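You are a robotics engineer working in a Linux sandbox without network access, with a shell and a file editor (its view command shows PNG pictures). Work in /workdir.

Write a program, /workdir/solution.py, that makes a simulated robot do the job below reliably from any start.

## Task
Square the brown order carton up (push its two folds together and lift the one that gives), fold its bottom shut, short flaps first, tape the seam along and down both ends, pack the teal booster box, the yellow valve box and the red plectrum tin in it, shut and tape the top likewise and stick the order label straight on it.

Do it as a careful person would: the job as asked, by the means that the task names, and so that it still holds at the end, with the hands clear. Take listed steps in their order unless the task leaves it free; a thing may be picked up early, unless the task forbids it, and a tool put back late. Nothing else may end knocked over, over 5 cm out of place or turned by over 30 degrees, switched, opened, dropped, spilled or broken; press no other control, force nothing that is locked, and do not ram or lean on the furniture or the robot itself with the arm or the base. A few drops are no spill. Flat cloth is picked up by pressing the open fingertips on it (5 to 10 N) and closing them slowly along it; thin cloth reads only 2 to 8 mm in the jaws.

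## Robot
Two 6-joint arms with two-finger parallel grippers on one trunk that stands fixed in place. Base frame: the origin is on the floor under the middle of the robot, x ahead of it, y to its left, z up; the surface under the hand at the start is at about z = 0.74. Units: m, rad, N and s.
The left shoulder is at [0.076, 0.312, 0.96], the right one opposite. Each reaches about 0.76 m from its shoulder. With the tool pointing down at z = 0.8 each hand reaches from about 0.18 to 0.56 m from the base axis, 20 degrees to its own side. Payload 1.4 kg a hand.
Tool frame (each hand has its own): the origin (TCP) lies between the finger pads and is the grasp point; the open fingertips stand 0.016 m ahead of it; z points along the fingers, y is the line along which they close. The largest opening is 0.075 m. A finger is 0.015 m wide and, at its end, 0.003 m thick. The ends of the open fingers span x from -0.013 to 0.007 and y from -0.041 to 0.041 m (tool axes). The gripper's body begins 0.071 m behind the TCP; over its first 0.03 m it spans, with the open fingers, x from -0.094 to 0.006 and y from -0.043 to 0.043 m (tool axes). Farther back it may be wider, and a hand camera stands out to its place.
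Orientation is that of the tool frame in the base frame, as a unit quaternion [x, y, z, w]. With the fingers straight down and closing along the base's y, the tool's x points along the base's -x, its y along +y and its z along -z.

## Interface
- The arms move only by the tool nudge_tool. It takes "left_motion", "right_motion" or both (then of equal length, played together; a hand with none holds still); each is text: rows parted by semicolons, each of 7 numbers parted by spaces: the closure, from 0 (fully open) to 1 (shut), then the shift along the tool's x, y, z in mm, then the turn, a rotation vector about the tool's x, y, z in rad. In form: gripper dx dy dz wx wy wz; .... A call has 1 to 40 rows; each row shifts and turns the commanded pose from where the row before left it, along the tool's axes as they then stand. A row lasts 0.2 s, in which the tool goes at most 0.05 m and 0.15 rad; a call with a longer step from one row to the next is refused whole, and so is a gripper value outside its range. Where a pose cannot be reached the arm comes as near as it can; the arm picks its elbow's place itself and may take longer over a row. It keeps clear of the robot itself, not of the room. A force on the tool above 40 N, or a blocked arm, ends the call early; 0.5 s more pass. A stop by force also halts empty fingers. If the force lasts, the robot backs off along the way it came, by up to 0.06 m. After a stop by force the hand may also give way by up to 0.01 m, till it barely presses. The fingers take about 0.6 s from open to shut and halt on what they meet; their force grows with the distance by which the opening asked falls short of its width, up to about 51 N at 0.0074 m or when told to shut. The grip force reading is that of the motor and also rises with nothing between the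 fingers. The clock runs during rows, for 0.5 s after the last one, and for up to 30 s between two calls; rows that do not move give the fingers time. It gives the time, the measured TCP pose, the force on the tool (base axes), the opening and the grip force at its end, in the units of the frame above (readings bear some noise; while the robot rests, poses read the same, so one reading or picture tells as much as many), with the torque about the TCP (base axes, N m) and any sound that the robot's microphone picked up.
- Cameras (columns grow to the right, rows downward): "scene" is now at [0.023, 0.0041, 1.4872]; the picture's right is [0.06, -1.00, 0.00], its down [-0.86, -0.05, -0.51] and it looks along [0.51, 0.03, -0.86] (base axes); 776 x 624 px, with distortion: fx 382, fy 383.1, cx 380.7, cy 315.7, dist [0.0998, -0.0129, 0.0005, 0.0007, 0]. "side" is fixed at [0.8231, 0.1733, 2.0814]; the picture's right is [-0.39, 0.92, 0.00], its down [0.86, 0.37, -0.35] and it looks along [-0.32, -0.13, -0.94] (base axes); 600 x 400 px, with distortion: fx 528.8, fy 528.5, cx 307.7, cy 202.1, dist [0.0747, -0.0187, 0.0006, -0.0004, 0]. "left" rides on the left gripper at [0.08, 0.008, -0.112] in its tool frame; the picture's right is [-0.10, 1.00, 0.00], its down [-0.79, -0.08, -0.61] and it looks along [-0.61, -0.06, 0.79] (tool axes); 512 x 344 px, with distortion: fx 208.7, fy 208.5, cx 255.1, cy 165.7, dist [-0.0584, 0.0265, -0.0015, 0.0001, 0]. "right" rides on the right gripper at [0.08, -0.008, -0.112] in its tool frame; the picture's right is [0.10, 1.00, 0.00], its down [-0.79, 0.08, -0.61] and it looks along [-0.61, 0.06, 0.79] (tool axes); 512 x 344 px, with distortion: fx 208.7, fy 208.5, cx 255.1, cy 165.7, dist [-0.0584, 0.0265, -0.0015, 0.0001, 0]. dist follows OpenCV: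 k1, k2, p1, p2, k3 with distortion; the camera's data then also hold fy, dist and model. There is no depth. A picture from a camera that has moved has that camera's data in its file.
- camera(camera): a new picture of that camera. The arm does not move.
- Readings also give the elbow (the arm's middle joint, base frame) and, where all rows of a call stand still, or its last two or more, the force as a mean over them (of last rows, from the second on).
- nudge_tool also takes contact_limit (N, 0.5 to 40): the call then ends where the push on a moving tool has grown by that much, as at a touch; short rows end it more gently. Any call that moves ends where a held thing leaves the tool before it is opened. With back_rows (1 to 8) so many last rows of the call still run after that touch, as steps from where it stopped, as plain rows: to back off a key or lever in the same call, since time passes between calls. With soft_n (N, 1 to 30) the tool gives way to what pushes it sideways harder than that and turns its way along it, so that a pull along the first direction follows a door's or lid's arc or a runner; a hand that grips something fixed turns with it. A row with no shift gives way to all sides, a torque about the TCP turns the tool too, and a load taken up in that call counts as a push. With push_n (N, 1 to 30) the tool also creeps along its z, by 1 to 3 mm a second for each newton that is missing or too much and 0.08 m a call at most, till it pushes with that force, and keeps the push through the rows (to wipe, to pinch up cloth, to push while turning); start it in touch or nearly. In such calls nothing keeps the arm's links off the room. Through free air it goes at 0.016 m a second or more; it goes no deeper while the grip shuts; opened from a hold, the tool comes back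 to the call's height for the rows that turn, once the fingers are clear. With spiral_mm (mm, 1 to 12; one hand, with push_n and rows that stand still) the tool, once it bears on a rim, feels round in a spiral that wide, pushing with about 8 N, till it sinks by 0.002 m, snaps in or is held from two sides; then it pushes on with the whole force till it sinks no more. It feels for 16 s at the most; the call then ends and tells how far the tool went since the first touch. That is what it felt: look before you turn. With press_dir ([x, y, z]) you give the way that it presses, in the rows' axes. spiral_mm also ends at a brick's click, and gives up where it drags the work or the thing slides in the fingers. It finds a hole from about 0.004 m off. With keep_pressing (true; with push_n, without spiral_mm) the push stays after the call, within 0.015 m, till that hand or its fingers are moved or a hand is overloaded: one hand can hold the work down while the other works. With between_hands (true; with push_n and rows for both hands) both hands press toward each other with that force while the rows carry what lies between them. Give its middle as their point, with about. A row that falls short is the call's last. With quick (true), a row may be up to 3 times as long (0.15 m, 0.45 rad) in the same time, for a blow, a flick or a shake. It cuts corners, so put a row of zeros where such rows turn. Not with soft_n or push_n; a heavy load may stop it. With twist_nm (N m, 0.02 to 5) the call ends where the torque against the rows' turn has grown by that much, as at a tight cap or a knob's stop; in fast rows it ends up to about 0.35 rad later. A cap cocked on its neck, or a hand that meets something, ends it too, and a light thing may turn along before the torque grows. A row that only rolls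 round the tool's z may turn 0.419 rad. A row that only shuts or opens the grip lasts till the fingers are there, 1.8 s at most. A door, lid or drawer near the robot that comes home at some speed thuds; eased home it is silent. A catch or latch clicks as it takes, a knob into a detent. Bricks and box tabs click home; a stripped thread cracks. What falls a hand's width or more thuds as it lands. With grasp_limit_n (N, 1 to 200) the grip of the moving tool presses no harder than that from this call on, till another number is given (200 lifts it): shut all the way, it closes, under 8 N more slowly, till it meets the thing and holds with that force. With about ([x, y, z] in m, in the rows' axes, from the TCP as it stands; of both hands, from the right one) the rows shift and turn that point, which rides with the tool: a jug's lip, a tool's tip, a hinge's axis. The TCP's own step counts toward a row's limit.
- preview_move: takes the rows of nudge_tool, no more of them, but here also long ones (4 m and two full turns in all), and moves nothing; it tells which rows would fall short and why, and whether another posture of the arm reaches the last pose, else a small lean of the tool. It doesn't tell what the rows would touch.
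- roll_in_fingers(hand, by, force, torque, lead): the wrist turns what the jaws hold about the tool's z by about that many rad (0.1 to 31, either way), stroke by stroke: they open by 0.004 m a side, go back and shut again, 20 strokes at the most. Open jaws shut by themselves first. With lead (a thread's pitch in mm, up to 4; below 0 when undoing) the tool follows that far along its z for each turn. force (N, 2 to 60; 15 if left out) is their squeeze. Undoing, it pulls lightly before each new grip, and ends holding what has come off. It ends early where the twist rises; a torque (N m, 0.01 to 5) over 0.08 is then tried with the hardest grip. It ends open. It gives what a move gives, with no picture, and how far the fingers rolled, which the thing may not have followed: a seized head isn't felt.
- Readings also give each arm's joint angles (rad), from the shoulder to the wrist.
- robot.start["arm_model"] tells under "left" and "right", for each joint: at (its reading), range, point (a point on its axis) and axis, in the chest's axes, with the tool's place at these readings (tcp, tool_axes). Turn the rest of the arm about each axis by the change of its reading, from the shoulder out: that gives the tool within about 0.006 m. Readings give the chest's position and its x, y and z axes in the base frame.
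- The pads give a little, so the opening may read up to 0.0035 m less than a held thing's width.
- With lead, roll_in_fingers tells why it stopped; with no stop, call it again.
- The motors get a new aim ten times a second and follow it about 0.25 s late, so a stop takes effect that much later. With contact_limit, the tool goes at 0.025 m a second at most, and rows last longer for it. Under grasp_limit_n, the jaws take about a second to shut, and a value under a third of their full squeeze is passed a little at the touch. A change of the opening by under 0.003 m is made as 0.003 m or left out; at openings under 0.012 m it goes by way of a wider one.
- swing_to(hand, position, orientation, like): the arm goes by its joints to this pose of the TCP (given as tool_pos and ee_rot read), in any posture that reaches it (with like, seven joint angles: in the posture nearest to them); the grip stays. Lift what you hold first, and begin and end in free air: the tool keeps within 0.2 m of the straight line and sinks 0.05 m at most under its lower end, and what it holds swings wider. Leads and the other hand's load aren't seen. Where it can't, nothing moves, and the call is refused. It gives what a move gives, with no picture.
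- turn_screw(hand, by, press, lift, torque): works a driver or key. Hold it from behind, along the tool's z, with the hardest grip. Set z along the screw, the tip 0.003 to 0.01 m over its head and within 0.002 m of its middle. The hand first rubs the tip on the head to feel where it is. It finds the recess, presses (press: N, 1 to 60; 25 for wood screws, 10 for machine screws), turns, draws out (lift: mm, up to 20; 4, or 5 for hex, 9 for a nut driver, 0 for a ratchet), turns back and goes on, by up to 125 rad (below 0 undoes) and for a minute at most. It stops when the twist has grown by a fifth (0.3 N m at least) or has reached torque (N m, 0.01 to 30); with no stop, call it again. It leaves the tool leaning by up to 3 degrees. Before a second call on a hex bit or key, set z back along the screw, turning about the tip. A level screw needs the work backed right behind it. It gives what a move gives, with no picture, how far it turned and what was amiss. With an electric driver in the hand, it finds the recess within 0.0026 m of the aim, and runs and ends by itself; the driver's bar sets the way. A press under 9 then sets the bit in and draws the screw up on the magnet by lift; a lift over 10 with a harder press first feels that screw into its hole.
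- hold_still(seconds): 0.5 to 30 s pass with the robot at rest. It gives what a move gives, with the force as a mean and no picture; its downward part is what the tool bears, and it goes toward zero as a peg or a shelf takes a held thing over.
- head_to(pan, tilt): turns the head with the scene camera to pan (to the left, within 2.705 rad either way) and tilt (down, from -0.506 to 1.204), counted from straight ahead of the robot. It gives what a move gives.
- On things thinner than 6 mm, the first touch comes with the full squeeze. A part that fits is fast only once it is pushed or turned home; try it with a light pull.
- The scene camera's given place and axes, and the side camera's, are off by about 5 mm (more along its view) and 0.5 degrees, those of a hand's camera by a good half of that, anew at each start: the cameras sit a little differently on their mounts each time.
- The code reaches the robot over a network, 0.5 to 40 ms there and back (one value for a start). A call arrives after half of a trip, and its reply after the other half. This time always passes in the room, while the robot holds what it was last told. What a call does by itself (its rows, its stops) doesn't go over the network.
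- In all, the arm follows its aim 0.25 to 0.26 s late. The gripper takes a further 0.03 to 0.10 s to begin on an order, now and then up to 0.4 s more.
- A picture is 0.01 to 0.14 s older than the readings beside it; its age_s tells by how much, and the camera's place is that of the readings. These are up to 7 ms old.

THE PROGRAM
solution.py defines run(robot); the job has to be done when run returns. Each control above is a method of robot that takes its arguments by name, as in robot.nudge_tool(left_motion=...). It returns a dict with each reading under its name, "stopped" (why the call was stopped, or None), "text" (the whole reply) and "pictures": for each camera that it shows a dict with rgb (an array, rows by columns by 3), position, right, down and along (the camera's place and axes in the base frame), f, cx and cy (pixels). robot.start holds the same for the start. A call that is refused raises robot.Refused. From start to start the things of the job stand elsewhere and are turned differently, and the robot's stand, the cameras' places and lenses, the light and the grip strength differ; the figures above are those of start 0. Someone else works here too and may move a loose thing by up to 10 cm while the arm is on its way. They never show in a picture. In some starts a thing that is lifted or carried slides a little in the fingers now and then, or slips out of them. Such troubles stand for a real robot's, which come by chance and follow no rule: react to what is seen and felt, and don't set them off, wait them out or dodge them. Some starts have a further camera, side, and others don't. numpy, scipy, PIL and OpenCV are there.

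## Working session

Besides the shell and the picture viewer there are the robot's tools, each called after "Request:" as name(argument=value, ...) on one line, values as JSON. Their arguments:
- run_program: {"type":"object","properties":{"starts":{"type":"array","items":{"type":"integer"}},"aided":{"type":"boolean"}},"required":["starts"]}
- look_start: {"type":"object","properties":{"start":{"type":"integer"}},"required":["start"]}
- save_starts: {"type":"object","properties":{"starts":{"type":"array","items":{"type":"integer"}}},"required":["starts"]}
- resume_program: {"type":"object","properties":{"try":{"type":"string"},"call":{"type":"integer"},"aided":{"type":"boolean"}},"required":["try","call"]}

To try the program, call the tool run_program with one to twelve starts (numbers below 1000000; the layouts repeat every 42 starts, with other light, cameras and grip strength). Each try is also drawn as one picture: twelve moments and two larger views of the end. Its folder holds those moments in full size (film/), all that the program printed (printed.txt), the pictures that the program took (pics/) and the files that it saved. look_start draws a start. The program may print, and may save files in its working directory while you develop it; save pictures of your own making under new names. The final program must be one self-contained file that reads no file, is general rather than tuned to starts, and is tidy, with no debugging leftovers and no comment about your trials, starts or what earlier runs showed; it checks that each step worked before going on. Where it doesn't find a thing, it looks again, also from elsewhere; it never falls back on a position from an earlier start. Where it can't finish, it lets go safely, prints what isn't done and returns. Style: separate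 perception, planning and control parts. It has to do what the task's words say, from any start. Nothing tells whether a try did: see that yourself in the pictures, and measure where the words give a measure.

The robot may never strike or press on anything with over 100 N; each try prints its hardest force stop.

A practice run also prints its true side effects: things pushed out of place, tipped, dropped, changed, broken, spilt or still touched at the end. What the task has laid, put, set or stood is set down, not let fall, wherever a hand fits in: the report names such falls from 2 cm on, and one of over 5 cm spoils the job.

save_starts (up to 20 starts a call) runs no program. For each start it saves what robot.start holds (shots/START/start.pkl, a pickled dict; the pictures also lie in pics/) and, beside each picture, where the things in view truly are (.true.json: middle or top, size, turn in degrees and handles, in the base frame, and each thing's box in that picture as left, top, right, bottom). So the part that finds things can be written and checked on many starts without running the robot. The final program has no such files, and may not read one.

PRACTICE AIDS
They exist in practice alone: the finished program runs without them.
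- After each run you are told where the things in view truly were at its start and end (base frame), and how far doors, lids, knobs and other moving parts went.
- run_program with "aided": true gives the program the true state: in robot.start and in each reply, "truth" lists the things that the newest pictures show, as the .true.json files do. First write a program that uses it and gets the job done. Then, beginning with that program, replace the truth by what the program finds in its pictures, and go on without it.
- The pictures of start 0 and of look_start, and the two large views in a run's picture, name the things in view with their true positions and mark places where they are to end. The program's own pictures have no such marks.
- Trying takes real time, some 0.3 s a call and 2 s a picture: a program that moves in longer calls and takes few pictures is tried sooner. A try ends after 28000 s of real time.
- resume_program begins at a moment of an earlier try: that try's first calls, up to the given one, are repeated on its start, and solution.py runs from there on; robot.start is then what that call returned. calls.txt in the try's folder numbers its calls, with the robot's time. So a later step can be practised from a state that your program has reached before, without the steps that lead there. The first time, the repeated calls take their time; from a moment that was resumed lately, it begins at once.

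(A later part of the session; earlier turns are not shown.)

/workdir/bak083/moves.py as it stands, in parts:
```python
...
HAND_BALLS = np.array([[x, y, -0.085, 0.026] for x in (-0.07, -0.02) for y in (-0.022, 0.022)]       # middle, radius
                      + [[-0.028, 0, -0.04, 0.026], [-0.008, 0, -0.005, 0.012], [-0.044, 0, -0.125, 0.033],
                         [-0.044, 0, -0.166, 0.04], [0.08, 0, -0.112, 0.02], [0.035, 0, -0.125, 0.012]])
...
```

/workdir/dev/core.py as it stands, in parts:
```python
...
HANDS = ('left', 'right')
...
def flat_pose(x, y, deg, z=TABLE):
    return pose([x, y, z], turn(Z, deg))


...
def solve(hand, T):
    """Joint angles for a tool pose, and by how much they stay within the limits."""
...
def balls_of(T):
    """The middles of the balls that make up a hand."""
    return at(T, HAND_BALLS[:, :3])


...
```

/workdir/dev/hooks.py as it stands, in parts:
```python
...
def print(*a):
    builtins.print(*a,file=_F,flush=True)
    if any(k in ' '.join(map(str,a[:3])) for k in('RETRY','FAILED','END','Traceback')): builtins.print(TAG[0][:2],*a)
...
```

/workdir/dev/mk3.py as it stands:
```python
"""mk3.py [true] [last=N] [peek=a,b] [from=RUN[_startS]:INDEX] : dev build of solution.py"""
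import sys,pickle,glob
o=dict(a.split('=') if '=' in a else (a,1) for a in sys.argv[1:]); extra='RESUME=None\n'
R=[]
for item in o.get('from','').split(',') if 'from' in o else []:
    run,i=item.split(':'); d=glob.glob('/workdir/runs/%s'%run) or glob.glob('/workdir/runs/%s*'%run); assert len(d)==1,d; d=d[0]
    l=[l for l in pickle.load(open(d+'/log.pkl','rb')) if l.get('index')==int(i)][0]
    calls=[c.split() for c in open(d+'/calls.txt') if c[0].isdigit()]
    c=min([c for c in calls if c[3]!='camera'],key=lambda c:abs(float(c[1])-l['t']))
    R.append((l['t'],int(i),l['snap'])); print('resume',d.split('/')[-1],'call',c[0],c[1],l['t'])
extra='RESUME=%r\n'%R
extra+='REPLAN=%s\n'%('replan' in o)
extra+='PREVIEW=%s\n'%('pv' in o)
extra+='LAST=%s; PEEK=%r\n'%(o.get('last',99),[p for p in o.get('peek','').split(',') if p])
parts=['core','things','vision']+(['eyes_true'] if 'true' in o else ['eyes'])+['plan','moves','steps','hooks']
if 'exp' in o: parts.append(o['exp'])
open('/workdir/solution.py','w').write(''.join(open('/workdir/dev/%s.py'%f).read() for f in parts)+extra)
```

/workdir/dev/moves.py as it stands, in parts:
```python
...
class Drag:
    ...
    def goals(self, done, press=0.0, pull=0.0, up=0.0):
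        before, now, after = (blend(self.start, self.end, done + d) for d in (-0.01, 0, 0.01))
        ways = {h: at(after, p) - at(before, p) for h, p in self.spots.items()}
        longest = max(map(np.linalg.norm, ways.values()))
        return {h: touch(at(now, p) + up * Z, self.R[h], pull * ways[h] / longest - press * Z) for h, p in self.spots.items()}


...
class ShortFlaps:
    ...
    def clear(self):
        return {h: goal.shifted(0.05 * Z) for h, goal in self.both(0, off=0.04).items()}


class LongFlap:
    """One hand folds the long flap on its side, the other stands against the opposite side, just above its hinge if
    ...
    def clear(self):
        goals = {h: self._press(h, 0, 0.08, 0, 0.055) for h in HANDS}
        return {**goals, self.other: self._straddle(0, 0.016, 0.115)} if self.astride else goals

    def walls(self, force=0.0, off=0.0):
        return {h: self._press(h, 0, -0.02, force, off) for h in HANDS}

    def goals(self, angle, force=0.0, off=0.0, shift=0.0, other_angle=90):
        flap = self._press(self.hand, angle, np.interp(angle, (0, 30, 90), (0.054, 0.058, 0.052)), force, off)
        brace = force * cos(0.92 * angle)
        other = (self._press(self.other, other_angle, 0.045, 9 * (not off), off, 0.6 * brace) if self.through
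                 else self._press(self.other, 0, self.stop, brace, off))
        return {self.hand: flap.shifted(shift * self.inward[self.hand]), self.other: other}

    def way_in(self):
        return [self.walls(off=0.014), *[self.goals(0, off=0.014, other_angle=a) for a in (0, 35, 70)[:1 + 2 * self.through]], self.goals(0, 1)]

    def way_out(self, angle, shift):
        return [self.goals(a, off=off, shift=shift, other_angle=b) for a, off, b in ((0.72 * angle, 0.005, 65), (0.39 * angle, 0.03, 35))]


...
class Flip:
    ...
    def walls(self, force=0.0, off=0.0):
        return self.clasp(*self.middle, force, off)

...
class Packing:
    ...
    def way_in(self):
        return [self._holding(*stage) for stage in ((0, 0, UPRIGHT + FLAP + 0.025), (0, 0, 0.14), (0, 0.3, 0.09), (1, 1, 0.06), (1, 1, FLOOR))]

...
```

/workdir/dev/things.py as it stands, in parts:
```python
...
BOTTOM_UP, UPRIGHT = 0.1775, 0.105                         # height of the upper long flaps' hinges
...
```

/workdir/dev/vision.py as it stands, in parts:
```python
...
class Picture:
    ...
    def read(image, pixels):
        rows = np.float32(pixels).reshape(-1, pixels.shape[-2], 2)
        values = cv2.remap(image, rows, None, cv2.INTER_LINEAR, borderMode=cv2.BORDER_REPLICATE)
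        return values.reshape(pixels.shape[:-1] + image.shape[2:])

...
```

```bash
cd /workdir; python3 dev/mk3.py peek=short,turn,pack,label && python3 dev/lint.py; cat dev/lint.py; cat > tmp/t14.py <<'E'
exec(open('/workdir/dev/vt.py').read())
exec(open('/workdir/dev/plan.py').read()); exec(open('/workdir/dev/moves.py').read())
np.set_printoptions(precision=3,suppress=True,linewidth=200)
for C in (flat_pose(.42,-.02,-28),flat_pose(.47,-.09,-36)):
  for lv in (BOTTOM_UP,UPRIGHT):
    for hand,oa in (('right',0),('left',70),('right',70),('left',0)):
        p=LongFlap(C,lv,hand,oa)
        st=[p.clear(),p.walls(off=.02),p.walls(4,off=-.006)]+p.way_in()+[p.goals(a,f,shift=.002) for a,f in p.PUSHES]+p.way_out(90,.002)+p.way_out(0,.002)
        print(lv,hand,oa,[round(min(solve(h,s[h].T)[1] for s in st),2) for h in HANDS],round(min((cdist(balls_of(s['left'].T),balls_of(s['right'].T))-HAND_BALLS[:,3]-HAND_BALLS[:,3:]).min() for s in st),3))
E
python3 tmp/t14.py; cat dev/vt.py | head -20
```

```text
undefined experiment in run
unknown attrs set()
unused ['PREVIEW'] []
import ast,builtins,symtable,sys,re
src=open('/workdir/solution.py').read(); top=symtable.symtable(src,'s','exec'); names={s.get_name() for s in top.get_symbols() if s.is_assigned() or s.is_imported() or s.is_namespace()}|set(dir(builtins))
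used=set()
def walk(t):
    for s in t.get_symbols():
        if s.is_global() and s.is_referenced():
            used.add(s.get_name())
            if s.get_name() not in names: print('undefined',s.get_name(),'in',t.get_name())
    for c in t.get_children(): walk(c)
walk(top)
tree=ast.parse(src); attrs={n.attr for n in ast.walk(tree) if isinstance(n,ast.Attribute) and isinstance(n.ctx,ast.Load)}
defined={n.name for n in ast.walk(tree) if isinstance(n,ast.FunctionDef)}|{n.attr for n in ast.walk(tree) if isinstance(n,ast.Attribute) and isinstance(n.ctx,ast.Store)}|{t.id for c in ast.walk(tree) if isinstance(c,ast.ClassDef) for a in c.body if isinstance(a,ast.Assign) for x in a.targets for t in ast.walk(x) if isinstance(t,ast.Name)}
own={n.attr for n in ast.walk(tree) if isinstance(n,ast.Attribute) and ast.unparse(n.value).split('.')[-1] in('self','arms','eyes','plan','lane','room','picture')}
print('unknown attrs',own-defined)
print('unused',[n for n in names-set(dir(builtins))-used if n!='run'],[n.name for c in ast.walk(tree) if isinstance(c,ast.ClassDef) for n in c.body if isinstance(n,ast.FunctionDef) and n.name not in attrs and n.name[:2]!='__'])
0.1775 right 0 [np.float64(0.16), np.float64(0.22)] 0.107
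0.1775 left 70 [np.float64(0.15), np.float64(0.2)] 0.111
0.1775 right 70 [np.float64(0.16), np.float64(0.22)] 0.111
0.1775 left 0 [np.float64(0.15), np.float64(0.22)] 0.107
0.105 right 0 [np.float64(0.34), np.float64(0.16)] 0.041
0.105 left 70 [np.float64(0.15), np.float64(0.18)] 0.049
0.105 right 70 [np.float64(0.17), np.float64(0.18)] 0.049
0.105 left 0 [np.float64(0.17), np.float64(0.35)] 0.041
0.1775 right 0 [np.float64(0.15), np.float64(0.29)] 0.107
0.1775 left 70 [np.float64(0.16), np.float64(0.27)] 0.111
0.1775 right 70 [np.float64(0.16), np.float64(0.29)] 0.111
0.1775 left 0 [np.float64(0.16), np.float64(0.29)] 0.107
0.105 right 0 [np.float64(0.13), np.float64(0.16)] 0.041
0.105 left 70 [np.float64(0.17), np.float64(0.18)] 0.049
0.105 right 70 [np.float64(0.17), np.float64(0.18)] 0.049
0.105 left 0 [np.float64(0.15), np.float64(0.36)] 0.039
import sys,json,glob,pickle,time
exec(''.join(open('/workdir/dev/'+f+'.py').read() for f in ('core','things','vision')))
np.set_printoptions(precision=3,suppress=True,linewidth=200)
def alltruth(s):
    T={}
    for f in glob.glob('/workdir/shots/%d/pics/*.true.json'%s): T.update({t['name'].replace('brown order carton','C'):t for t in list(json.load(open(f)).values())[-1]})
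    return T
def shot(s,cam='scene'): return pickle.load(open('/workdir/shots/%d/start.pkl'%s,'rb'))['pictures'][cam]
def looks(pattern):
    for f in sorted(glob.glob('/workdir/runs/%s/log.pkl'%pattern)):
        for l in pickle.load(open(f,'rb')):
            if 'shot' in l:
                if np.ndim(l['shot']['rgb'])<3: l['shot']['rgb']=cv2.imdecode(l['shot']['rgb'],1)
                l['run']=f.split('/')[-2]; yield l
def sheet(ims,cols,out='/workdir/tmp/a.png'):
    H=max(i.shape[0] for i in ims);W=max(i.shape[1] for i in ims); o=np.zeros((-(-len(ims)//cols)*H,cols*W,3),np.uint8)
    for k,i in enumerate(ims): o[k//cols*H:k//cols*H+i.shape[0],k%cols*W:k%cols*W+i.shape[1]]=i if i.ndim==3 else i[...,None]
    cv2.imwrite(out,o[...,::-1])
def draw(P,shapes,box=None,scale=2.0,text='',size=(200,200)):
    px=[P.project(along_lines(s,*P.spots(s))) for s in shapes]
```

Request:
run_program(starts=[8,10,17,31,41,4,20,6,9,11,12,13], aided=true)

```text
start 8: the program ran to its end; ended at 68 s after 38 calls; force stops 0; side effects: none; picture: runs/084_start8/film.png
truly, at the start (base frame, m): brown order carton middle [0.465, 0.09, 0.742], turned -90.0 degrees; teal booster box middle [0.403, 0.35, 0.765], turned -90.0 degrees; brown order carton inside top [0.42, 0.09, 0.818], turned -90.0 degrees; yellow valve box middle [0.486, 0.35, 0.764], turned -90.0 degrees; red plectrum tin middle [0.568, 0.35, 0.755], turned -90.0 degrees; order label middle [0.669, -0.15, 0.815], turned -90.0 degrees; brown order carton back bottom flap middle [0.376, -0.06, 0.751], turned to 0.0 degrees (shut 90.0, open 0.0); brown order carton front bottom flap middle [0.376, 0.09, 0.742], turned to 0.0 degrees (shut 90.0, open 0.0); brown order carton left bottom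 flap middle [0.38, 0.125, 0.748], turned to 0.0 degrees (shut 90.0, open 0.0); brown order carton back wall middle [0.465, -0.06, 0.751], turned to 178.0 degrees (shut 90.0, open 0.0); order tray middle [0.485, 0.35, 0.746], turned -90.0 degrees; brown order carton left wall middle [0.465, 0.125, 0.748], turned to 2.0 degrees (shut 90.0, open 0.0); brown order carton back top flap middle [0.554, -0.06, 0.751], turned to 0.0 degrees (shut 90.0, open 0.0); brown order carton left top flap middle [0.55, 0.125, 0.748], turned to 0.0 degrees (shut 90.0, open 0.0); brown order carton front top flap middle [0.554, 0.09, 0.742], turned to 0.0 degrees (shut 90.0, open 0.0); red tape gun middle [0.496, -0.3, 0.769], turned 0.0 degrees
truly, at the end (base frame, m): brown order carton middle [0.465, 0.09, 0.742], turned -90.0 degrees; teal booster box middle [0.403, 0.35, 0.765], turned -90.0 degrees; brown order carton inside top [0.42, 0.09, 0.818], turned -90.0 degrees; yellow valve box middle [0.486, 0.35, 0.764], turned -90.0 degrees; red plectrum tin middle [0.568, 0.35, 0.755], turned -90.0 degrees; order label middle [0.669, -0.15, 0.815], turned -90.0 degrees; cress seedling middle [0.25, -0.62, 0.913], turned 80.0 degrees; moisture meter middle [-0.081, -0.618, 0.873], turned 170.0 degrees; heated propagator warmth selector middle [0.45, -0.721, 0.894], turned to 0.0 degrees (shut 0.0, open 150.0); order tray middle [0.485, 0.35, 0.746], turned -90.0 degrees; kitchen scale tare button middle [0.544, 0.645, 0.899], slid to -0.0 (shut 0.0, open 0.002); red tape gun middle [0.496, -0.3, 0.769], turned 0.0 degrees; heated propagator lamp switch middle [0.53, -0.714, 0.885], turned to -0.0 degrees (shut 0.0, open 48.0); brown order carton left bottom flap middle [0.38, 0.125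, 0.748], turned to 0.0 degrees (shut 90.0, open 0.0)
truly, parts that move: brown order carton back bottom flap turns from 90 (shut) to 0 (open) degrees: 0 at the start, 0 to 0 on the way, 0 at the end; brown order carton front bottom flap turns from 90 (shut) to 0 (open) degrees: 0 at the start, 0 to 0 on the way, 0 at the end; brown order carton left bottom flap turns from 90 (shut) to 0 (open) degrees: 0 at the start, 0 to 0 on the way, 0 at the end; brown order carton back wall turns from 90 (shut) to 0 (open) degrees: 178 at the start, 178 to 178 on the way, 178 at the end; brown order carton left wall turns from 90 (shut) to 0 (open) degrees: 2 at the start, 2 to 2 on the way, 2 at the end; brown order carton back top flap turns from 90 (shut) to 0 (open) degrees: 0 at the start, 0 to 0 on the way, 0 at the end; brown order carton left top flap turns from 90 (shut) to 0 (open) degrees: 0 at the start, 0 to 0 on the way, 0 at the end; brown order carton front top flap turns from 90 (shut) to 0 (open) degrees: 0 at the start, 0 to 0 on the way, 0 at the end

start 10: the program ran to its end; ended at 69 s after 38 calls; force stops 0; side effects: none; picture: runs/084_start10/film.png
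truly, at the start (base frame, m): brown order carton middle [0.471, -0.12, 0.742], turned -85.0 degrees; teal booster box middle [0.568, 0.137, 0.765], turned 92.0 degrees; brown order carton inside top [0.427, -0.124, 0.818], turned -85.0 degrees; yellow valve box middle [0.485, 0.134, 0.764], turned 92.0 degrees; red plectrum tin middle [0.403, 0.131, 0.755], turned 92.0 degrees; order label middle [0.732, -0.306, 0.815], turned -68.0 degrees; brown order carton back bottom flap middle [0.396, -0.277, 0.751], turned to 0.0 degrees (shut 90.0, open 0.0); brown order carton front bottom flap middle [0.383, -0.128, 0.742], turned to 0.0 degrees (shut 90.0, open 0.0); brown order carton left bottom flap middle [0.384, -0.093, 0.748], turned to 0.0 degrees (shut 90.0, open 0.0); brown order carton back wall middle [0.485, -0.269, 0.751], turned to 178.0 degrees (shut 90.0, open 0.0); brown order carton left wall middle [0.468, -0.085, 0.748], turned to 2.0 degrees (shut 90.0, open 0.0); kitchen scale tare button middle [0.594, 0.445, 0.899], slid to -0.0 (shut 0.0, open 0.002); brown order carton back top flap middle [0.573, -0.262, 0.751], turned to 0.0 degrees (shut 90.0, open 0.0); brown order carton front top flap middle [0.56, -0.112, 0.742], turned to 0.0 degrees (shut 90.0, open 0.0); brown order carton left top flap middle [0.553, -0.078, 0.748], turned to 0.0 degrees (shut 90.0, open 0.0); red tape gun middle [0.558, -0.48, 0.769], turned -1.0 degrees
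truly, at the end (base frame, m): brown order carton middle [0.471, -0.12, 0.742], turned -85.0 degrees; teal booster box middle [0.568, 0.137, 0.765], turned 92.0 degrees; brown order carton inside top [0.427, -0.124, 0.818], turned -85.0 degrees; yellow valve box middle [0.485, 0.134, 0.764], turned 92.0 degrees; red plectrum tin middle [0.403, 0.131, 0.755], turned 92.0 degrees; order label middle [0.732, -0.306, 0.815], turned -68.0 degrees; brown order carton right bottom flap middle [0.403, -0.312, 0.744], turned to -0.0 degrees (shut 90.0, open 0.0); brown order carton back bottom flap middle [0.396, -0.277, 0.751], turned to 0.0 degrees (shut 90.0, open 0.0); kitchen scale tare button middle [0.594, 0.445, 0.899], slid to -0.0 (shut 0.0, open 0.002); cress seedling middle [0.3, -0.82, 0.913], turned 80.0 degrees; brown order carton back wall middle [0.485, -0.269, 0.751], turned to 178.0 degrees (shut 90.0, open 0.0); red tape gun middle [0.558, -0.48, 0.769], turned -1.0 degrees; brown order carton front bottom flap middle [0.383, -0.128, 0.742], turned to 0.0 degrees (shut 90.0, open 0.0)
truly, parts that move: brown order carton back bottom flap turns from 90 (shut) to 0 (open) degrees: 0 at the start, 0 to 0 on the way, 0 at the end; brown order carton front bottom flap turns from 90 (shut) to 0 (open) degrees: 0 at the start, 0 to 0 on the way, 0 at the end; brown order carton left bottom flap turns from 90 (shut) to 0 (open) degrees: 0 at the start, 0 to 0 on the way, 0 at the end; brown order carton back wall turns from 90 (shut) to 0 (open) degrees: 178 at the start, 178 to 178 on the way, 178 at the end; brown order carton left wall turns from 90 (shut) to 0 (open) degrees: 2 at the start, 2 to 2 on the way, 2 at the end; kitchen scale tare button slides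 from 0 (shut) to 2 (open) mm: -0 at the start, -0 to -0 on the way, -0 at the end; brown order carton back top flap turns from 90 (shut) to 0 (open) degrees: 0 at the start, 0 to 0 on the way, 0 at the end; brown order carton front top flap turns from 90 (shut) to 0 (open) degrees: 0 at the start, 0 to 0 on the way, 0 at the end

start 17: the program ran to its end; ended at 72 s after 38 calls; force stops 0; side effects: none; picture: runs/084_start17/film.png
truly, at the start (base frame, m): brown order carton middle [0.381, 0.087, 0.742], turned -98.0 degrees; teal booster box middle [0.244, 0.318, 0.765], turned -94.0 degrees; brown order carton inside top [0.337, 0.093, 0.818], turned -98.0 degrees; yellow valve box middle [0.327, 0.313, 0.764], turned -94.0 degrees; red plectrum tin middle [0.409, 0.308, 0.755], turned -94.0 degrees; order label middle [0.598, -0.185, 0.815], turned -65.0 degrees; brown order carton back bottom flap middle [0.272, -0.049, 0.751], turned to 0.0 degrees (shut 90.0, open 0.0); order tray middle [0.326, 0.313, 0.746], turned -94.0 degrees; brown order carton back wall middle [0.36, -0.061, 0.751], turned to 178.0 degrees (shut 90.0, open 0.0); brown order carton left bottom flap middle [0.301, 0.133, 0.748], turned to 0.0 degrees (shut 90.0, open 0.0); brown order carton front bottom flap middle [0.293, 0.099, 0.742], turned to 0.0 degrees (shut 90.0, open 0.0); brown order carton left wall middle [0.386, 0.122, 0.748], turned to 2.0 degrees (shut 90.0, open 0.0); brown order carton back top flap middle [0.448, -0.074, 0.751], turned to 0.0 degrees (shut 90.0, open 0.0); brown order carton front top flap middle [0.469, 0.075, 0.742], turned to 0.0 degrees (shut 90.0, open 0.0); brown order carton left top flap middle [0.47, 0.11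, 0.748], turned to 0.0 degrees (shut 90.0, open 0.0); kitchen scale tare button middle [0.444, 0.595, 0.899], slid to -0.0 (shut 0.0, open 0.002)
truly, at the end (base frame, m): teal booster box middle [0.244, 0.318, 0.765], turned -94.0 degrees; brown order carton inside top [0.337, 0.093, 0.818], turned -98.0 degrees; yellow valve box middle [0.327, 0.313, 0.764], turned -94.0 degrees; red plectrum tin middle [0.409, 0.308, 0.755], turned -94.0 degrees; order label middle [0.598, -0.185, 0.815], turned -65.0 degrees; cress seedling middle [0.15, -0.67, 0.913], turned 80.0 degrees; kitchen scale tare button middle [0.444, 0.595, 0.899], slid to -0.0 (shut 0.0, open 0.002); order tray middle [0.326, 0.313, 0.746], turned -94.0 degrees; red tape gun middle [0.396, -0.35, 0.769], turned 0.0 degrees; heated propagator warmth selector middle [0.35, -0.771, 0.894], turned to 0.0 degrees (shut 0.0, open 150.0); kitchen scale middle [0.53, 0.65, 0.889], turned -90.0 degrees; heated propagator lamp switch middle [0.43, -0.764, 0.885], turned to -0.0 degrees (shut 0.0, open 48.0); brown order carton left bottom flap middle [0.301, 0.133, 0.748], turned to 0.0 degrees (shut 90.0, open 0.0); moisture meter middle [-0.181, -0.668, 0.873], turned 170.0 degrees; brown order carton front bottom flap middle [0.293, 0.099, 0.742], turned to 0.0 degrees (shut 90.0, open 0.0); brown order carton left wall middle [0.386, 0.122, 0.748], turned to 2.0 degrees (shut 90.0, open 0.0)
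truly, parts that move: brown order carton back bottom flap turns from 90 (shut) to 0 (open) degrees: 0 at the start, 0 to 0 on the way, 0 at the end; brown order carton back wall turns from 90 (shut) to 0 (open) degrees: 178 at the start, 178 to 178 on the way, 178 at the end; brown order carton left bottom flap turns from 90 (shut) to 0 (open) degrees: 0 at the start, 0 to 0 on the way, 0 at the end; brown order carton front bottom flap turns from 90 (shut) to 0 (open) degrees: 0 at the start, 0 to 0 on the way, 0 at the end; brown order carton left wall turns from 90 (shut) to 0 (open) degrees: 2 at the start, 2 to 2 on the way, 2 at the end; brown order carton back top flap turns from 90 (shut) to 0 (open) degrees: 0 at the start, 0 to 0 on the way, 0 at the end; brown order carton front top flap turns from 90 (shut) to 0 (open) degrees: 0 at the start, 0 to 0 on the way, 0 at the end; brown order carton left top flap turns from 90 (shut) to 0 (open) degrees: 0 at the start, 0 to 0 on the way, 0 at the end

start 31: the program ran to its end; ended at 69 s after 38 calls; force stops 0; side effects: none; picture: runs/084_start31/film.png
truly, at the start (base frame, m): brown order carton middle [0.515, 0.04, 0.742], turned -90.0 degrees; teal booster box middle [0.416, 0.326, 0.765], turned -92.0 degrees; brown order carton inside top [0.47, 0.04, 0.818], turned -90.0 degrees; yellow valve box middle [0.499, 0.324, 0.764], turned -92.0 degrees; red plectrum tin middle [0.581, 0.322, 0.755], turned -92.0 degrees; order label middle [0.719, -0.2, 0.815], turned -90.0 degrees; brown order carton back bottom flap middle [0.426, -0.11, 0.751], turned to 0.0 degrees (shut 90.0, open 0.0); brown order carton right bottom flap middle [0.43, -0.145, 0.744], turned to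 -0.0 degrees (shut 90.0, open 0.0); brown order carton front bottom flap middle [0.426, 0.04, 0.742], turned to 0.0 degrees (shut 90.0, open 0.0); brown order carton left bottom flap middle [0.43, 0.075, 0.748], turned to 0.0 degrees (shut 90.0, open 0.0); brown order carton back wall middle [0.515, -0.11, 0.751], turned to 178.0 degrees (shut 90.0, open 0.0); brown order carton right wall middle [0.515, -0.145, 0.744], turned to 2.0 degrees (shut 90.0, open 0.0); brown order carton left wall middle [0.515, 0.075, 0.748], turned to 2.0 degrees (shut 90.0, open 0.0); brown order carton back top flap middle [0.604, -0.11, 0.751], turned to 0.0 degrees (shut 90.0, open 0.0); brown order carton right top flap middle [0.6, -0.145, 0.744], turned to -0.0 degrees (shut 90.0, open 0.0); brown order carton front top flap middle [0.604, 0.04, 0.742], turned to 0.0 degrees (shut 90.0, open 0.0)
truly, at the end (base frame, m): teal booster box middle [0.416, 0.326, 0.765], turned -92.0 degrees; brown order carton inside top [0.47, 0.04, 0.818], turned -90.0 degrees; yellow valve box middle [0.499, 0.324, 0.764], turned -92.0 degrees; red plectrum tin middle [0.581, 0.322, 0.755], turned -92.0 degrees; order label middle [0.719, -0.2, 0.815], turned -90.0 degrees; cress seedling middle [0.3, -0.67, 0.913], turned 80.0 degrees; moisture meter middle [-0.031, -0.668, 0.873], turned 170.0 degrees; order tray middle [0.498, 0.324, 0.746], turned -92.0 degrees; kitchen scale tare button middle [0.594, 0.595, 0.899], slid to -0.0 (shut 0.0, open 0.002); heated propagator warmth selector middle [0.5, -0.771, 0.894], turned to 0.0 degrees (shut 0.0, open 150.0); red tape gun middle [0.546, -0.35, 0.769], turned 0.0 degrees
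truly, parts that move: brown order carton back bottom flap turns from 90 (shut) to 0 (open) degrees: 0 at the start, 0 to 0 on the way, 0 at the end; brown order carton right bottom flap turns from 90 (shut) to 0 (open) degrees: -0 at the start, -0 to -0 on the way, -0 at the end; brown order carton front bottom flap turns from 90 (shut) to 0 (open) degrees: 0 at the start, 0 to 0 on the way, 0 at the end; brown order carton left bottom flap turns from 90 (shut) to 0 (open) degrees: 0 at the start, 0 to 0 on the way, 0 at the end; brown order carton back wall turns from 90 (shut) to 0 (open) degrees: 178 at the start, 178 to 178 on the way, 178 at the end; brown order carton right wall turns from 90 (shut) to 0 (open) degrees: 2 at the start, 2 to 2 on the way, 2 at the end; brown order carton left wall turns from 90 (shut) to 0 (open) degrees: 2 at the start, 2 to 2 on the way, 2 at the end; brown order carton back top flap turns from 90 (shut) to 0 (open) degrees: 0 at the start, 0 to 0 on the way, 0 at the end

start 41: the program ran to its end; ended at 67 s after 38 calls; force stops 0; side effects: none; picture: runs/084_start41/film.png
truly, at the start (base frame, m): brown order carton middle [0.53, 0.091, 0.742], turned -96.0 degrees; teal booster box middle [0.47, 0.311, 0.765], turned -60.0 degrees; brown order carton inside top [0.485, 0.095, 0.818], turned -96.0 degrees; yellow valve box middle [0.542, 0.351, 0.764], turned -60.0 degrees; red plectrum tin middle [0.613, 0.392, 0.755], turned -60.0 degrees; order label middle [0.762, -0.123, 0.815], turned -105.0 degrees; brown order carton back bottom flap middle [0.425, -0.049, 0.751], turned to 0.0 degrees (shut 90.0, open 0.0); brown order carton right bottom flap middle [0.425, -0.084, 0.744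], turned to -0.0 degrees (shut 90.0, open 0.0); brown order carton left bottom flap middle [0.449, 0.135, 0.748], turned to 0.0 degrees (shut 90.0, open 0.0); brown order carton front bottom flap middle [0.442, 0.1, 0.742], turned to 0.0 degrees (shut 90.0, open 0.0); brown order carton back wall middle [0.514, -0.058, 0.751], turned to 178.0 degrees (shut 90.0, open 0.0); order tray middle [0.541, 0.351, 0.746], turned -61.0 degrees; brown order carton left wall middle [0.534, 0.126, 0.748], turned to 2.0 degrees (shut 90.0, open 0.0); brown order carton back top flap middle [0.602, -0.068, 0.751], turned to 0.0 degrees (shut 90.0, open 0.0); brown order carton left top flap middle [0.618, 0.116, 0.748], turned to 0.0 degrees (shut 90.0, open 0.0); brown order carton front top flap middle [0.618, 0.081, 0.742], turned to 0.0 degrees (shut 90.0, open 0.0)
truly, at the end (base frame, m): brown order carton middle [0.53, 0.091, 0.742], turned -96.0 degrees; teal booster box middle [0.47, 0.311, 0.765], turned -60.0 degrees; brown order carton inside top [0.485, 0.095, 0.818], turned -96.0 degrees; yellow valve box middle [0.542, 0.351, 0.764], turned -60.0 degrees; red plectrum tin middle [0.613, 0.392, 0.755], turned -60.0 degrees; order label middle [0.762, -0.123, 0.815], turned -105.0 degrees; cress seedling middle [0.35, -0.62, 0.913], turned 80.0 degrees; moisture meter middle [0.019, -0.618, 0.873], turned 170.0 degrees; order tray middle [0.541, 0.351, 0.746], turned -61.0 degrees; heated propagator warmth selector middle [0.55, -0.721, 0.894], turned to 0.0 degrees (shut 0.0, open 150.0)
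truly, parts that move: brown order carton back bottom flap turns from 90 (shut) to 0 (open) degrees: 0 at the start, 0 to 0 on the way, 0 at the end; brown order carton right bottom flap turns from 90 (shut) to 0 (open) degrees: -0 at the start, -0 to -0 on the way, -0 at the end; brown order carton left bottom flap turns from 90 (shut) to 0 (open) degrees: 0 at the start, 0 to 0 on the way, 0 at the end; brown order carton front bottom flap turns from 90 (shut) to 0 (open) degrees: 0 at the start, 0 to 0 on the way, 0 at the end; brown order carton back wall turns from 90 (shut) to 0 (open) degrees: 178 at the start, 178 to 178 on the way, 178 at the end; brown order carton left wall turns from 90 (shut) to 0 (open) degrees: 2 at the start, 2 to 2 on the way, 2 at the end; brown order carton back top flap turns from 90 (shut) to 0 (open) degrees: 0 at the start, 0 to 0 on the way, 0 at the end; brown order carton left top flap turns from 90 (shut) to 0 (open) degrees: 0 at the start, 0 to 0 on the way, 0 at the end

start 4: the program ran to its end; ended at 69 s after 38 calls; force stops 0; side effects: none; picture: runs/084_start4/film.png
truly, at the start (base frame, m): brown order carton middle [0.437, -0.125, 0.742], turned -111.0 degrees; teal booster box middle [0.583, 0.112, 0.765], turned 76.0 degrees; brown order carton inside top [0.395, -0.109, 0.818], turned -111.0 degrees; yellow valve box middle [0.503, 0.132, 0.764], turned 76.0 degrees; red plectrum tin middle [0.424, 0.153, 0.755], turned 76.0 degrees; order label middle [0.681, -0.318, 0.815], turned -55.0 degrees; brown order carton back bottom flap middle [0.299, -0.233, 0.751], turned to 0.0 degrees (shut 90.0, open 0.0); brown order carton front bottom flap middle [0.354, -0.093, 0.742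], turned to 0.0 degrees (shut 90.0, open 0.0); brown order carton left bottom flap middle [0.37, -0.062, 0.748], turned to 0.0 degrees (shut 90.0, open 0.0); brown order carton back wall middle [0.382, -0.265, 0.751], turned to 178.0 degrees (shut 90.0, open 0.0); brown order carton left wall middle [0.449, -0.093, 0.748], turned to 2.0 degrees (shut 90.0, open 0.0); kitchen scale tare button middle [0.544, 0.445, 0.899], slid to -0.0 (shut 0.0, open 0.002); brown order carton back top flap middle [0.465, -0.297, 0.751], turned to 0.0 degrees (shut 90.0, open 0.0); brown order carton front top flap middle [0.519, -0.157, 0.742], turned to 0.0 degrees (shut 90.0, open 0.0); brown order carton left top flap middle [0.529, -0.123, 0.748], turned to 0.0 degrees (shut 90.0, open 0.0); kitchen scale middle [0.63, 0.5, 0.889], turned -90.0 degrees
truly, at the end (base frame, m): brown order carton middle [0.437, -0.125, 0.742], turned -111.0 degrees; teal booster box middle [0.583, 0.112, 0.765], turned 76.0 degrees; brown order carton inside top [0.395, -0.109, 0.818], turned -111.0 degrees; yellow valve box middle [0.503, 0.132, 0.764], turned 76.0 degrees; red plectrum tin middle [0.424, 0.153, 0.755], turned 76.0 degrees; order label middle [0.681, -0.318, 0.815], turned -55.0 degrees; brown order carton right bottom flap middle [0.29, -0.267, 0.744], turned to -0.0 degrees (shut 90.0, open 0.0); brown order carton right wall middle [0.369, -0.298, 0.744], turned to 2.0 degrees (shut 90.0, open 0.0); brown order carton back bottom flap middle [0.299, -0.233, 0.751], turned to 0.0 degrees (shut 90.0, open 0.0); kitchen scale tare button middle [0.544, 0.445, 0.899], slid to -0.0 (shut 0.0, open 0.002); brown order carton back wall middle [0.382, -0.265, 0.751], turned to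 178.0 degrees (shut 90.0, open 0.0); brown order carton back top flap middle [0.465, -0.297, 0.751], turned to 0.0 degrees (shut 90.0, open 0.0); red tape gun middle [0.501, -0.492, 0.769], turned 2.0 degrees; cress seedling middle [0.25, -0.82, 0.913], turned 80.0 degrees; kitchen scale middle [0.63, 0.5, 0.889], turned -90.0 degrees
truly, parts that move: brown order carton back bottom flap turns from 90 (shut) to 0 (open) degrees: 0 at the start, 0 to 0 on the way, 0 at the end; brown order carton front bottom flap turns from 90 (shut) to 0 (open) degrees: 0 at the start, 0 to 0 on the way, 0 at the end; brown order carton left bottom flap turns from 90 (shut) to 0 (open) degrees: 0 at the start, 0 to 0 on the way, 0 at the end; brown order carton back wall turns from 90 (shut) to 0 (open) degrees: 178 at the start, 178 to 178 on the way, 178 at the end; brown order carton left wall turns from 90 (shut) to 0 (open) degrees: 2 at the start, 2 to 2 on the way, 2 at the end; kitchen scale tare button slides from 0 (shut) to 2 (open) mm: -0 at the start, -0 to -0 on the way, -0 at the end; brown order carton back top flap turns from 90 (shut) to 0 (open) degrees: 0 at the start, 0 to 0 on the way, 0 at the end; brown order carton front top flap turns from 90 (shut) to 0 (open) degrees: 0 at the start, 0 to 0 on the way, 0 at the end

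start 20: the program ran to its end; ended at 70 s after 38 calls; force stops 0; side effects: none; picture: runs/084_start20/film.png
truly, at the start (base frame, m): brown order carton middle [0.361, 0.001, 0.742], turned -89.0 degrees; teal booster box middle [0.365, 0.31, 0.765], turned -96.0 degrees; brown order carton inside top [0.316, 0.0, 0.818], turned -89.0 degrees; yellow valve box middle [0.448, 0.302, 0.764], turned -96.0 degrees; red plectrum tin middle [0.53, 0.294, 0.755], turned -96.0 degrees; order label middle [0.636, -0.255, 0.815], turned -94.0 degrees; brown order carton back wall middle [0.364, -0.149, 0.751], turned to 178.0 degrees (shut 90.0, open 0.0); brown order carton back bottom flap middle [0.275, -0.15, 0.751], turned to 0.0 degrees (shut 90.0, open 0.0); brown order carton front bottom flap middle [0.272, -0.001, 0.742], turned to 0.0 degrees (shut 90.0, open 0.0); brown order carton left wall middle [0.36, 0.036, 0.748], turned to 2.0 degrees (shut 90.0, open 0.0); brown order carton left bottom flap middle [0.275, 0.035, 0.748], turned to 0.0 degrees (shut 90.0, open 0.0); brown order carton back top flap middle [0.453, -0.147, 0.751], turned to 0.0 degrees (shut 90.0, open 0.0); brown order carton front top flap middle [0.449, 0.003, 0.742], turned to 0.0 degrees (shut 90.0, open 0.0); brown order carton left top flap middle [0.445, 0.038, 0.748], turned to 0.0 degrees (shut 90.0, open 0.0); kitchen scale tare button middle [0.494, 0.545, 0.899], slid to -0.0 (shut 0.0, open 0.002); kitchen scale middle [0.58, 0.6, 0.889], turned -90.0 degrees
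truly, at the end (base frame, m): brown order carton middle [0.361, 0.001, 0.742], turned -89.0 degrees; teal booster box middle [0.365, 0.31, 0.765], turned -96.0 degrees; brown order carton inside top [0.316, 0.0, 0.818], turned -89.0 degrees; yellow valve box middle [0.448, 0.302, 0.764], turned -96.0 degrees; red plectrum tin middle [0.53, 0.294, 0.755], turned -96.0 degrees; order label middle [0.636, -0.255, 0.815], turned -94.0 degrees; cress seedling middle [0.2, -0.72, 0.913], turned 80.0 degrees; kitchen scale tare button middle [0.494, 0.545, 0.899], slid to -0.0 (shut 0.0, open 0.002); red tape gun middle [0.446, -0.4, 0.769], turned 0.0 degrees; order tray middle [0.447, 0.302, 0.746], turned -96.0 degrees; brown order carton back bottom flap middle [0.275, -0.15, 0.751], turned to 0.0 degrees (shut 90.0, open 0.0); brown order carton right wall middle [0.364, -0.184, 0.744], turned to 2.0 degrees (shut 90.0, open 0.0); kitchen scale middle [0.58, 0.6, 0.889], turned -90.0 degrees; brown order carton back wall middle [0.364, -0.149, 0.751], turned to 178.0 degrees (shut 90.0, open 0.0); moisture meter middle [-0.131, -0.718, 0.873], turned 170.0 degrees; brown order carton right top flap middle [0.449, -0.182, 0.744], turned to -0.0 degrees (shut 90.0, open 0.0)
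truly, parts that move: brown order carton back wall turns from 90 (shut) to 0 (open) degrees: 178 at the start, 178 to 178 on the way, 178 at the end; brown order carton back bottom flap turns from 90 (shut) to 0 (open) degrees: 0 at the start, 0 to 0 on the way, 0 at the end; brown order carton front bottom flap turns from 90 (shut) to 0 (open) degrees: 0 at the start, 0 to 0 on the way, 0 at the end; brown order carton left wall turns from 90 (shut) to 0 (open) degrees: 2 at the start, 2 to 2 on the way, 2 at the end; brown order carton left bottom flap turns from 90 (shut) to 0 (open) degrees: 0 at the start, 0 to 0 on the way, 0 at the end; brown order carton back top flap turns from 90 (shut) to 0 (open) degrees: 0 at the start, 0 to 0 on the way, 0 at the end; brown order carton front top flap turns from 90 (shut) to 0 (open) degrees: 0 at the start, 0 to 0 on the way, 0 at the end; brown order carton left top flap turns from 90 (shut) to 0 (open) degrees: 0 at the start, 0 to 0 on the way, 0 at the end

start 6: the program ran to its end; ended at 68 s after 38 calls; force stops 0; side effects: none; picture: runs/084_start6/film.png
truly, at the start (base frame, m): brown order carton middle [0.42, 0.006, 0.742], turned -96.0 degrees; teal booster box middle [0.353, 0.25, 0.765], turned -90.0 degrees; brown order carton inside top [0.376, 0.011, 0.818], turned -96.0 degrees; yellow valve box middle [0.436, 0.25, 0.764], turned -90.0 degrees; red plectrum tin middle [0.518, 0.25, 0.755], turned -90.0 degrees; order label middle [0.656, -0.179, 0.815], turned -101.0 degrees; brown order carton back bottom flap middle [0.316, -0.134, 0.751], turned to 0.0 degrees (shut 90.0, open 0.0); brown order carton back wall middle [0.404, -0.143, 0.751], turned to 178.0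 degrees (shut 90.0, open 0.0); brown order carton front bottom flap middle [0.332, 0.015, 0.742], turned to 0.0 degrees (shut 90.0, open 0.0); order tray middle [0.435, 0.25, 0.746], turned -90.0 degrees; brown order carton left bottom flap middle [0.339, 0.05, 0.748], turned to 0.0 degrees (shut 90.0, open 0.0); brown order carton left wall middle [0.424, 0.041, 0.748], turned to 2.0 degrees (shut 90.0, open 0.0); brown order carton back top flap middle [0.493, -0.152, 0.751], turned to 0.0 degrees (shut 90.0, open 0.0); brown order carton front top flap middle [0.508, -0.003, 0.742], turned to 0.0 degrees (shut 90.0, open 0.0); brown order carton left top flap middle [0.508, 0.032, 0.748], turned to 0.0 degrees (shut 90.0, open 0.0); red tape gun middle [0.456, -0.38, 0.769], turned -1.0 degrees
truly, at the end (base frame, m): brown order carton middle [0.42, 0.006, 0.742], turned -96.0 degrees; teal booster box middle [0.353, 0.25, 0.765], turned -90.0 degrees; brown order carton inside top [0.376, 0.011, 0.818], turned -96.0 degrees; yellow valve box middle [0.436, 0.25, 0.764], turned -90.0 degrees; red plectrum tin middle [0.518, 0.25, 0.755], turned -90.0 degrees; order label middle [0.656, -0.179, 0.815], turned -101.0 degrees; cress seedling middle [0.2, -0.72, 0.913], turned 80.0 degrees; kitchen scale tare button middle [0.494, 0.545, 0.899], slid to -0.0 (shut 0.0, open 0.002); red tape gun middle [0.456, -0.38, 0.769], turned -1.0 degrees; order tray middle [0.435, 0.25, 0.746], turned -90.0 degrees; kitchen scale middle [0.58, 0.6, 0.889], turned -90.0 degrees; brown order carton back bottom flap middle [0.316, -0.134, 0.751], turned to 0.0 degrees (shut 90.0, open 0.0); brown order carton right wall middle [0.401, -0.178, 0.744], turned to 2.0 degrees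 (shut 90.0, open 0.0); moisture meter middle [-0.131, -0.718, 0.873], turned 170.0 degrees; heated propagator warmth selector middle [0.4, -0.821, 0.894], turned to 0.0 degrees (shut 0.0, open 150.0); brown order carton back wall middle [0.404, -0.143, 0.751], turned to 178.0 degrees (shut 90.0, open 0.0)
truly, parts that move: brown order carton back bottom flap turns from 90 (shut) to 0 (open) degrees: 0 at the start, 0 to 0 on the way, 0 at the end; brown order carton back wall turns from 90 (shut) to 0 (open) degrees: 178 at the start, 178 to 178 on the way, 178 at the end; brown order carton front bottom flap turns from 90 (shut) to 0 (open) degrees: 0 at the start, 0 to 0 on the way, 0 at the end; brown order carton left bottom flap turns from 90 (shut) to 0 (open) degrees: 0 at the start, 0 to 0 on the way, 0 at the end; brown order carton left wall turns from 90 (shut) to 0 (open) degrees: 2 at the start, 2 to 2 on the way, 2 at the end; brown order carton back top flap turns from 90 (shut) to 0 (open) degrees: 0 at the start, 0 to 0 on the way, 0 at the end; brown order carton front top flap turns from 90 (shut) to 0 (open) degrees: 0 at the start, 0 to 0 on the way, 0 at the end; brown order carton left top flap turns from 90 (shut) to 0 (open) degrees: 0 at the start, 0 to 0 on the way, 0 at the end

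start 9: the program ran to its end; ended at 68 s after 38 calls; force stops 0; side effects: none; picture: runs/084_start9/film.png
truly, at the start (base frame, m): brown order carton middle [0.445, 0.025, 0.742], turned -108.0 degrees; teal booster box middle [0.419, 0.323, 0.765], turned -109.0 degrees; brown order carton inside top [0.403, 0.038, 0.818], turned -108.0 degrees; yellow valve box middle [0.498, 0.297, 0.764], turned -109.0 degrees; red plectrum tin middle [0.576, 0.27, 0.755], turned -109.0 degrees; order label middle [0.693, -0.147, 0.815], turned -88.0 degrees; cress seedling middle [0.25, -0.67, 0.913], turned 80.0 degrees; red tape gun middle [0.5, -0.336, 0.769], turned 1.0 degrees; kitchen scale tare button middle [0.544, 0.595, 0.899], slid to -0.0 (shut 0.0, open 0.002); brown order carton right wall middle [0.388, -0.152, 0.744], turned to 2.0 degrees (shut 90.0, open 0.0); brown order carton right bottom flap middle [0.307, -0.125, 0.744], turned to -0.0 degrees (shut 90.0, open 0.0); brown order carton right top flap middle [0.468, -0.178, 0.744], turned to -0.0 degrees (shut 90.0, open 0.0); brown order carton back wall middle [0.399, -0.118, 0.751], turned to 178.0 degrees (shut 90.0, open 0.0); brown order carton back bottom flap middle [0.314, -0.09, 0.751], turned to 0.0 degrees (shut 90.0, open 0.0); brown order carton back top flap middle [0.483, -0.146, 0.751], turned to 0.0 degrees (shut 90.0, open 0.0); heated propagator warmth selector middle [0.45, -0.771, 0.894], turned to 0.0 degrees (shut 0.0, open 150.0)
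truly, at the end (base frame, m): teal booster box middle [0.419, 0.323, 0.765], turned -109.0 degrees; brown order carton inside top [0.403, 0.038, 0.818], turned -108.0 degrees; yellow valve box middle [0.498, 0.297, 0.764], turned -109.0 degrees; red plectrum tin middle [0.576, 0.27, 0.755], turned -109.0 degrees; order label middle [0.693, -0.147, 0.815], turned -88.0 degrees; cress seedling middle [0.25, -0.67, 0.913], turned 80.0 degrees; moisture meter middle [-0.081, -0.668, 0.873], turned 170.0 degrees; kitchen scale tare button middle [0.544, 0.595, 0.899], slid to -0.0 (shut 0.0, open 0.002); red tape gun middle [0.5, -0.336, 0.769], turned 1.0 degrees; order tray middle [0.497, 0.297, 0.746], turned -109.0 degrees; heated propagator warmth selector middle [0.45, -0.771, 0.894], turned to 0.0 degrees (shut 0.0, open 150.0); brown order carton right bottom flap middle [0.307, -0.125, 0.744], turned to -0.0 degrees (shut 90.0, open 0.0); brown order carton right wall middle [0.388, -0.152, 0.744], turned to 2.0 degrees (shut 90.0, open 0.0); brown order carton back bottom flap middle [0.314, -0.09, 0.751], turned to 0.0 degrees (shut 90.0, open 0.0); brown order carton right top flap middle [0.468, -0.178, 0.744], turned to -0.0 degrees (shut 90.0, open 0.0)
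truly, parts that move: kitchen scale tare button slides from 0 (shut) to 2 (open) mm: -0 at the start, -0 to -0 on the way, -0 at the end; brown order carton right wall turns from 90 (shut) to 0 (open) degrees: 2 at the start, 2 to 2 on the way, 2 at the end; brown order carton right bottom flap turns from 90 (shut) to 0 (open) degrees: -0 at the start, -0 to -0 on the way, -0 at the end; brown order carton right top flap turns from 90 (shut) to 0 (open) degrees: -0 at the start, -0 to -0 on the way, -0 at the end; brown order carton back wall turns from 90 (shut) to 0 (open) degrees: 178 at the start, 178 to 178 on the way, 178 at the end; brown order carton back bottom flap turns from 90 (shut) to 0 (open) degrees: 0 at the start, 0 to 0 on the way, 0 at the end; brown order carton back top flap turns from 90 (shut) to 0 (open) degrees: 0 at the start, 0 to 0 on the way, 0 at the end; heated propagator warmth selector turns from 0 (shut) to 150 (open) degrees: 0 at the start, 0 to 0 on the way, 0 at the end

start 11: the program ran to its end; ended at 70 s after 38 calls; force stops 0; side effects: none; picture: runs/084_start11/film.png
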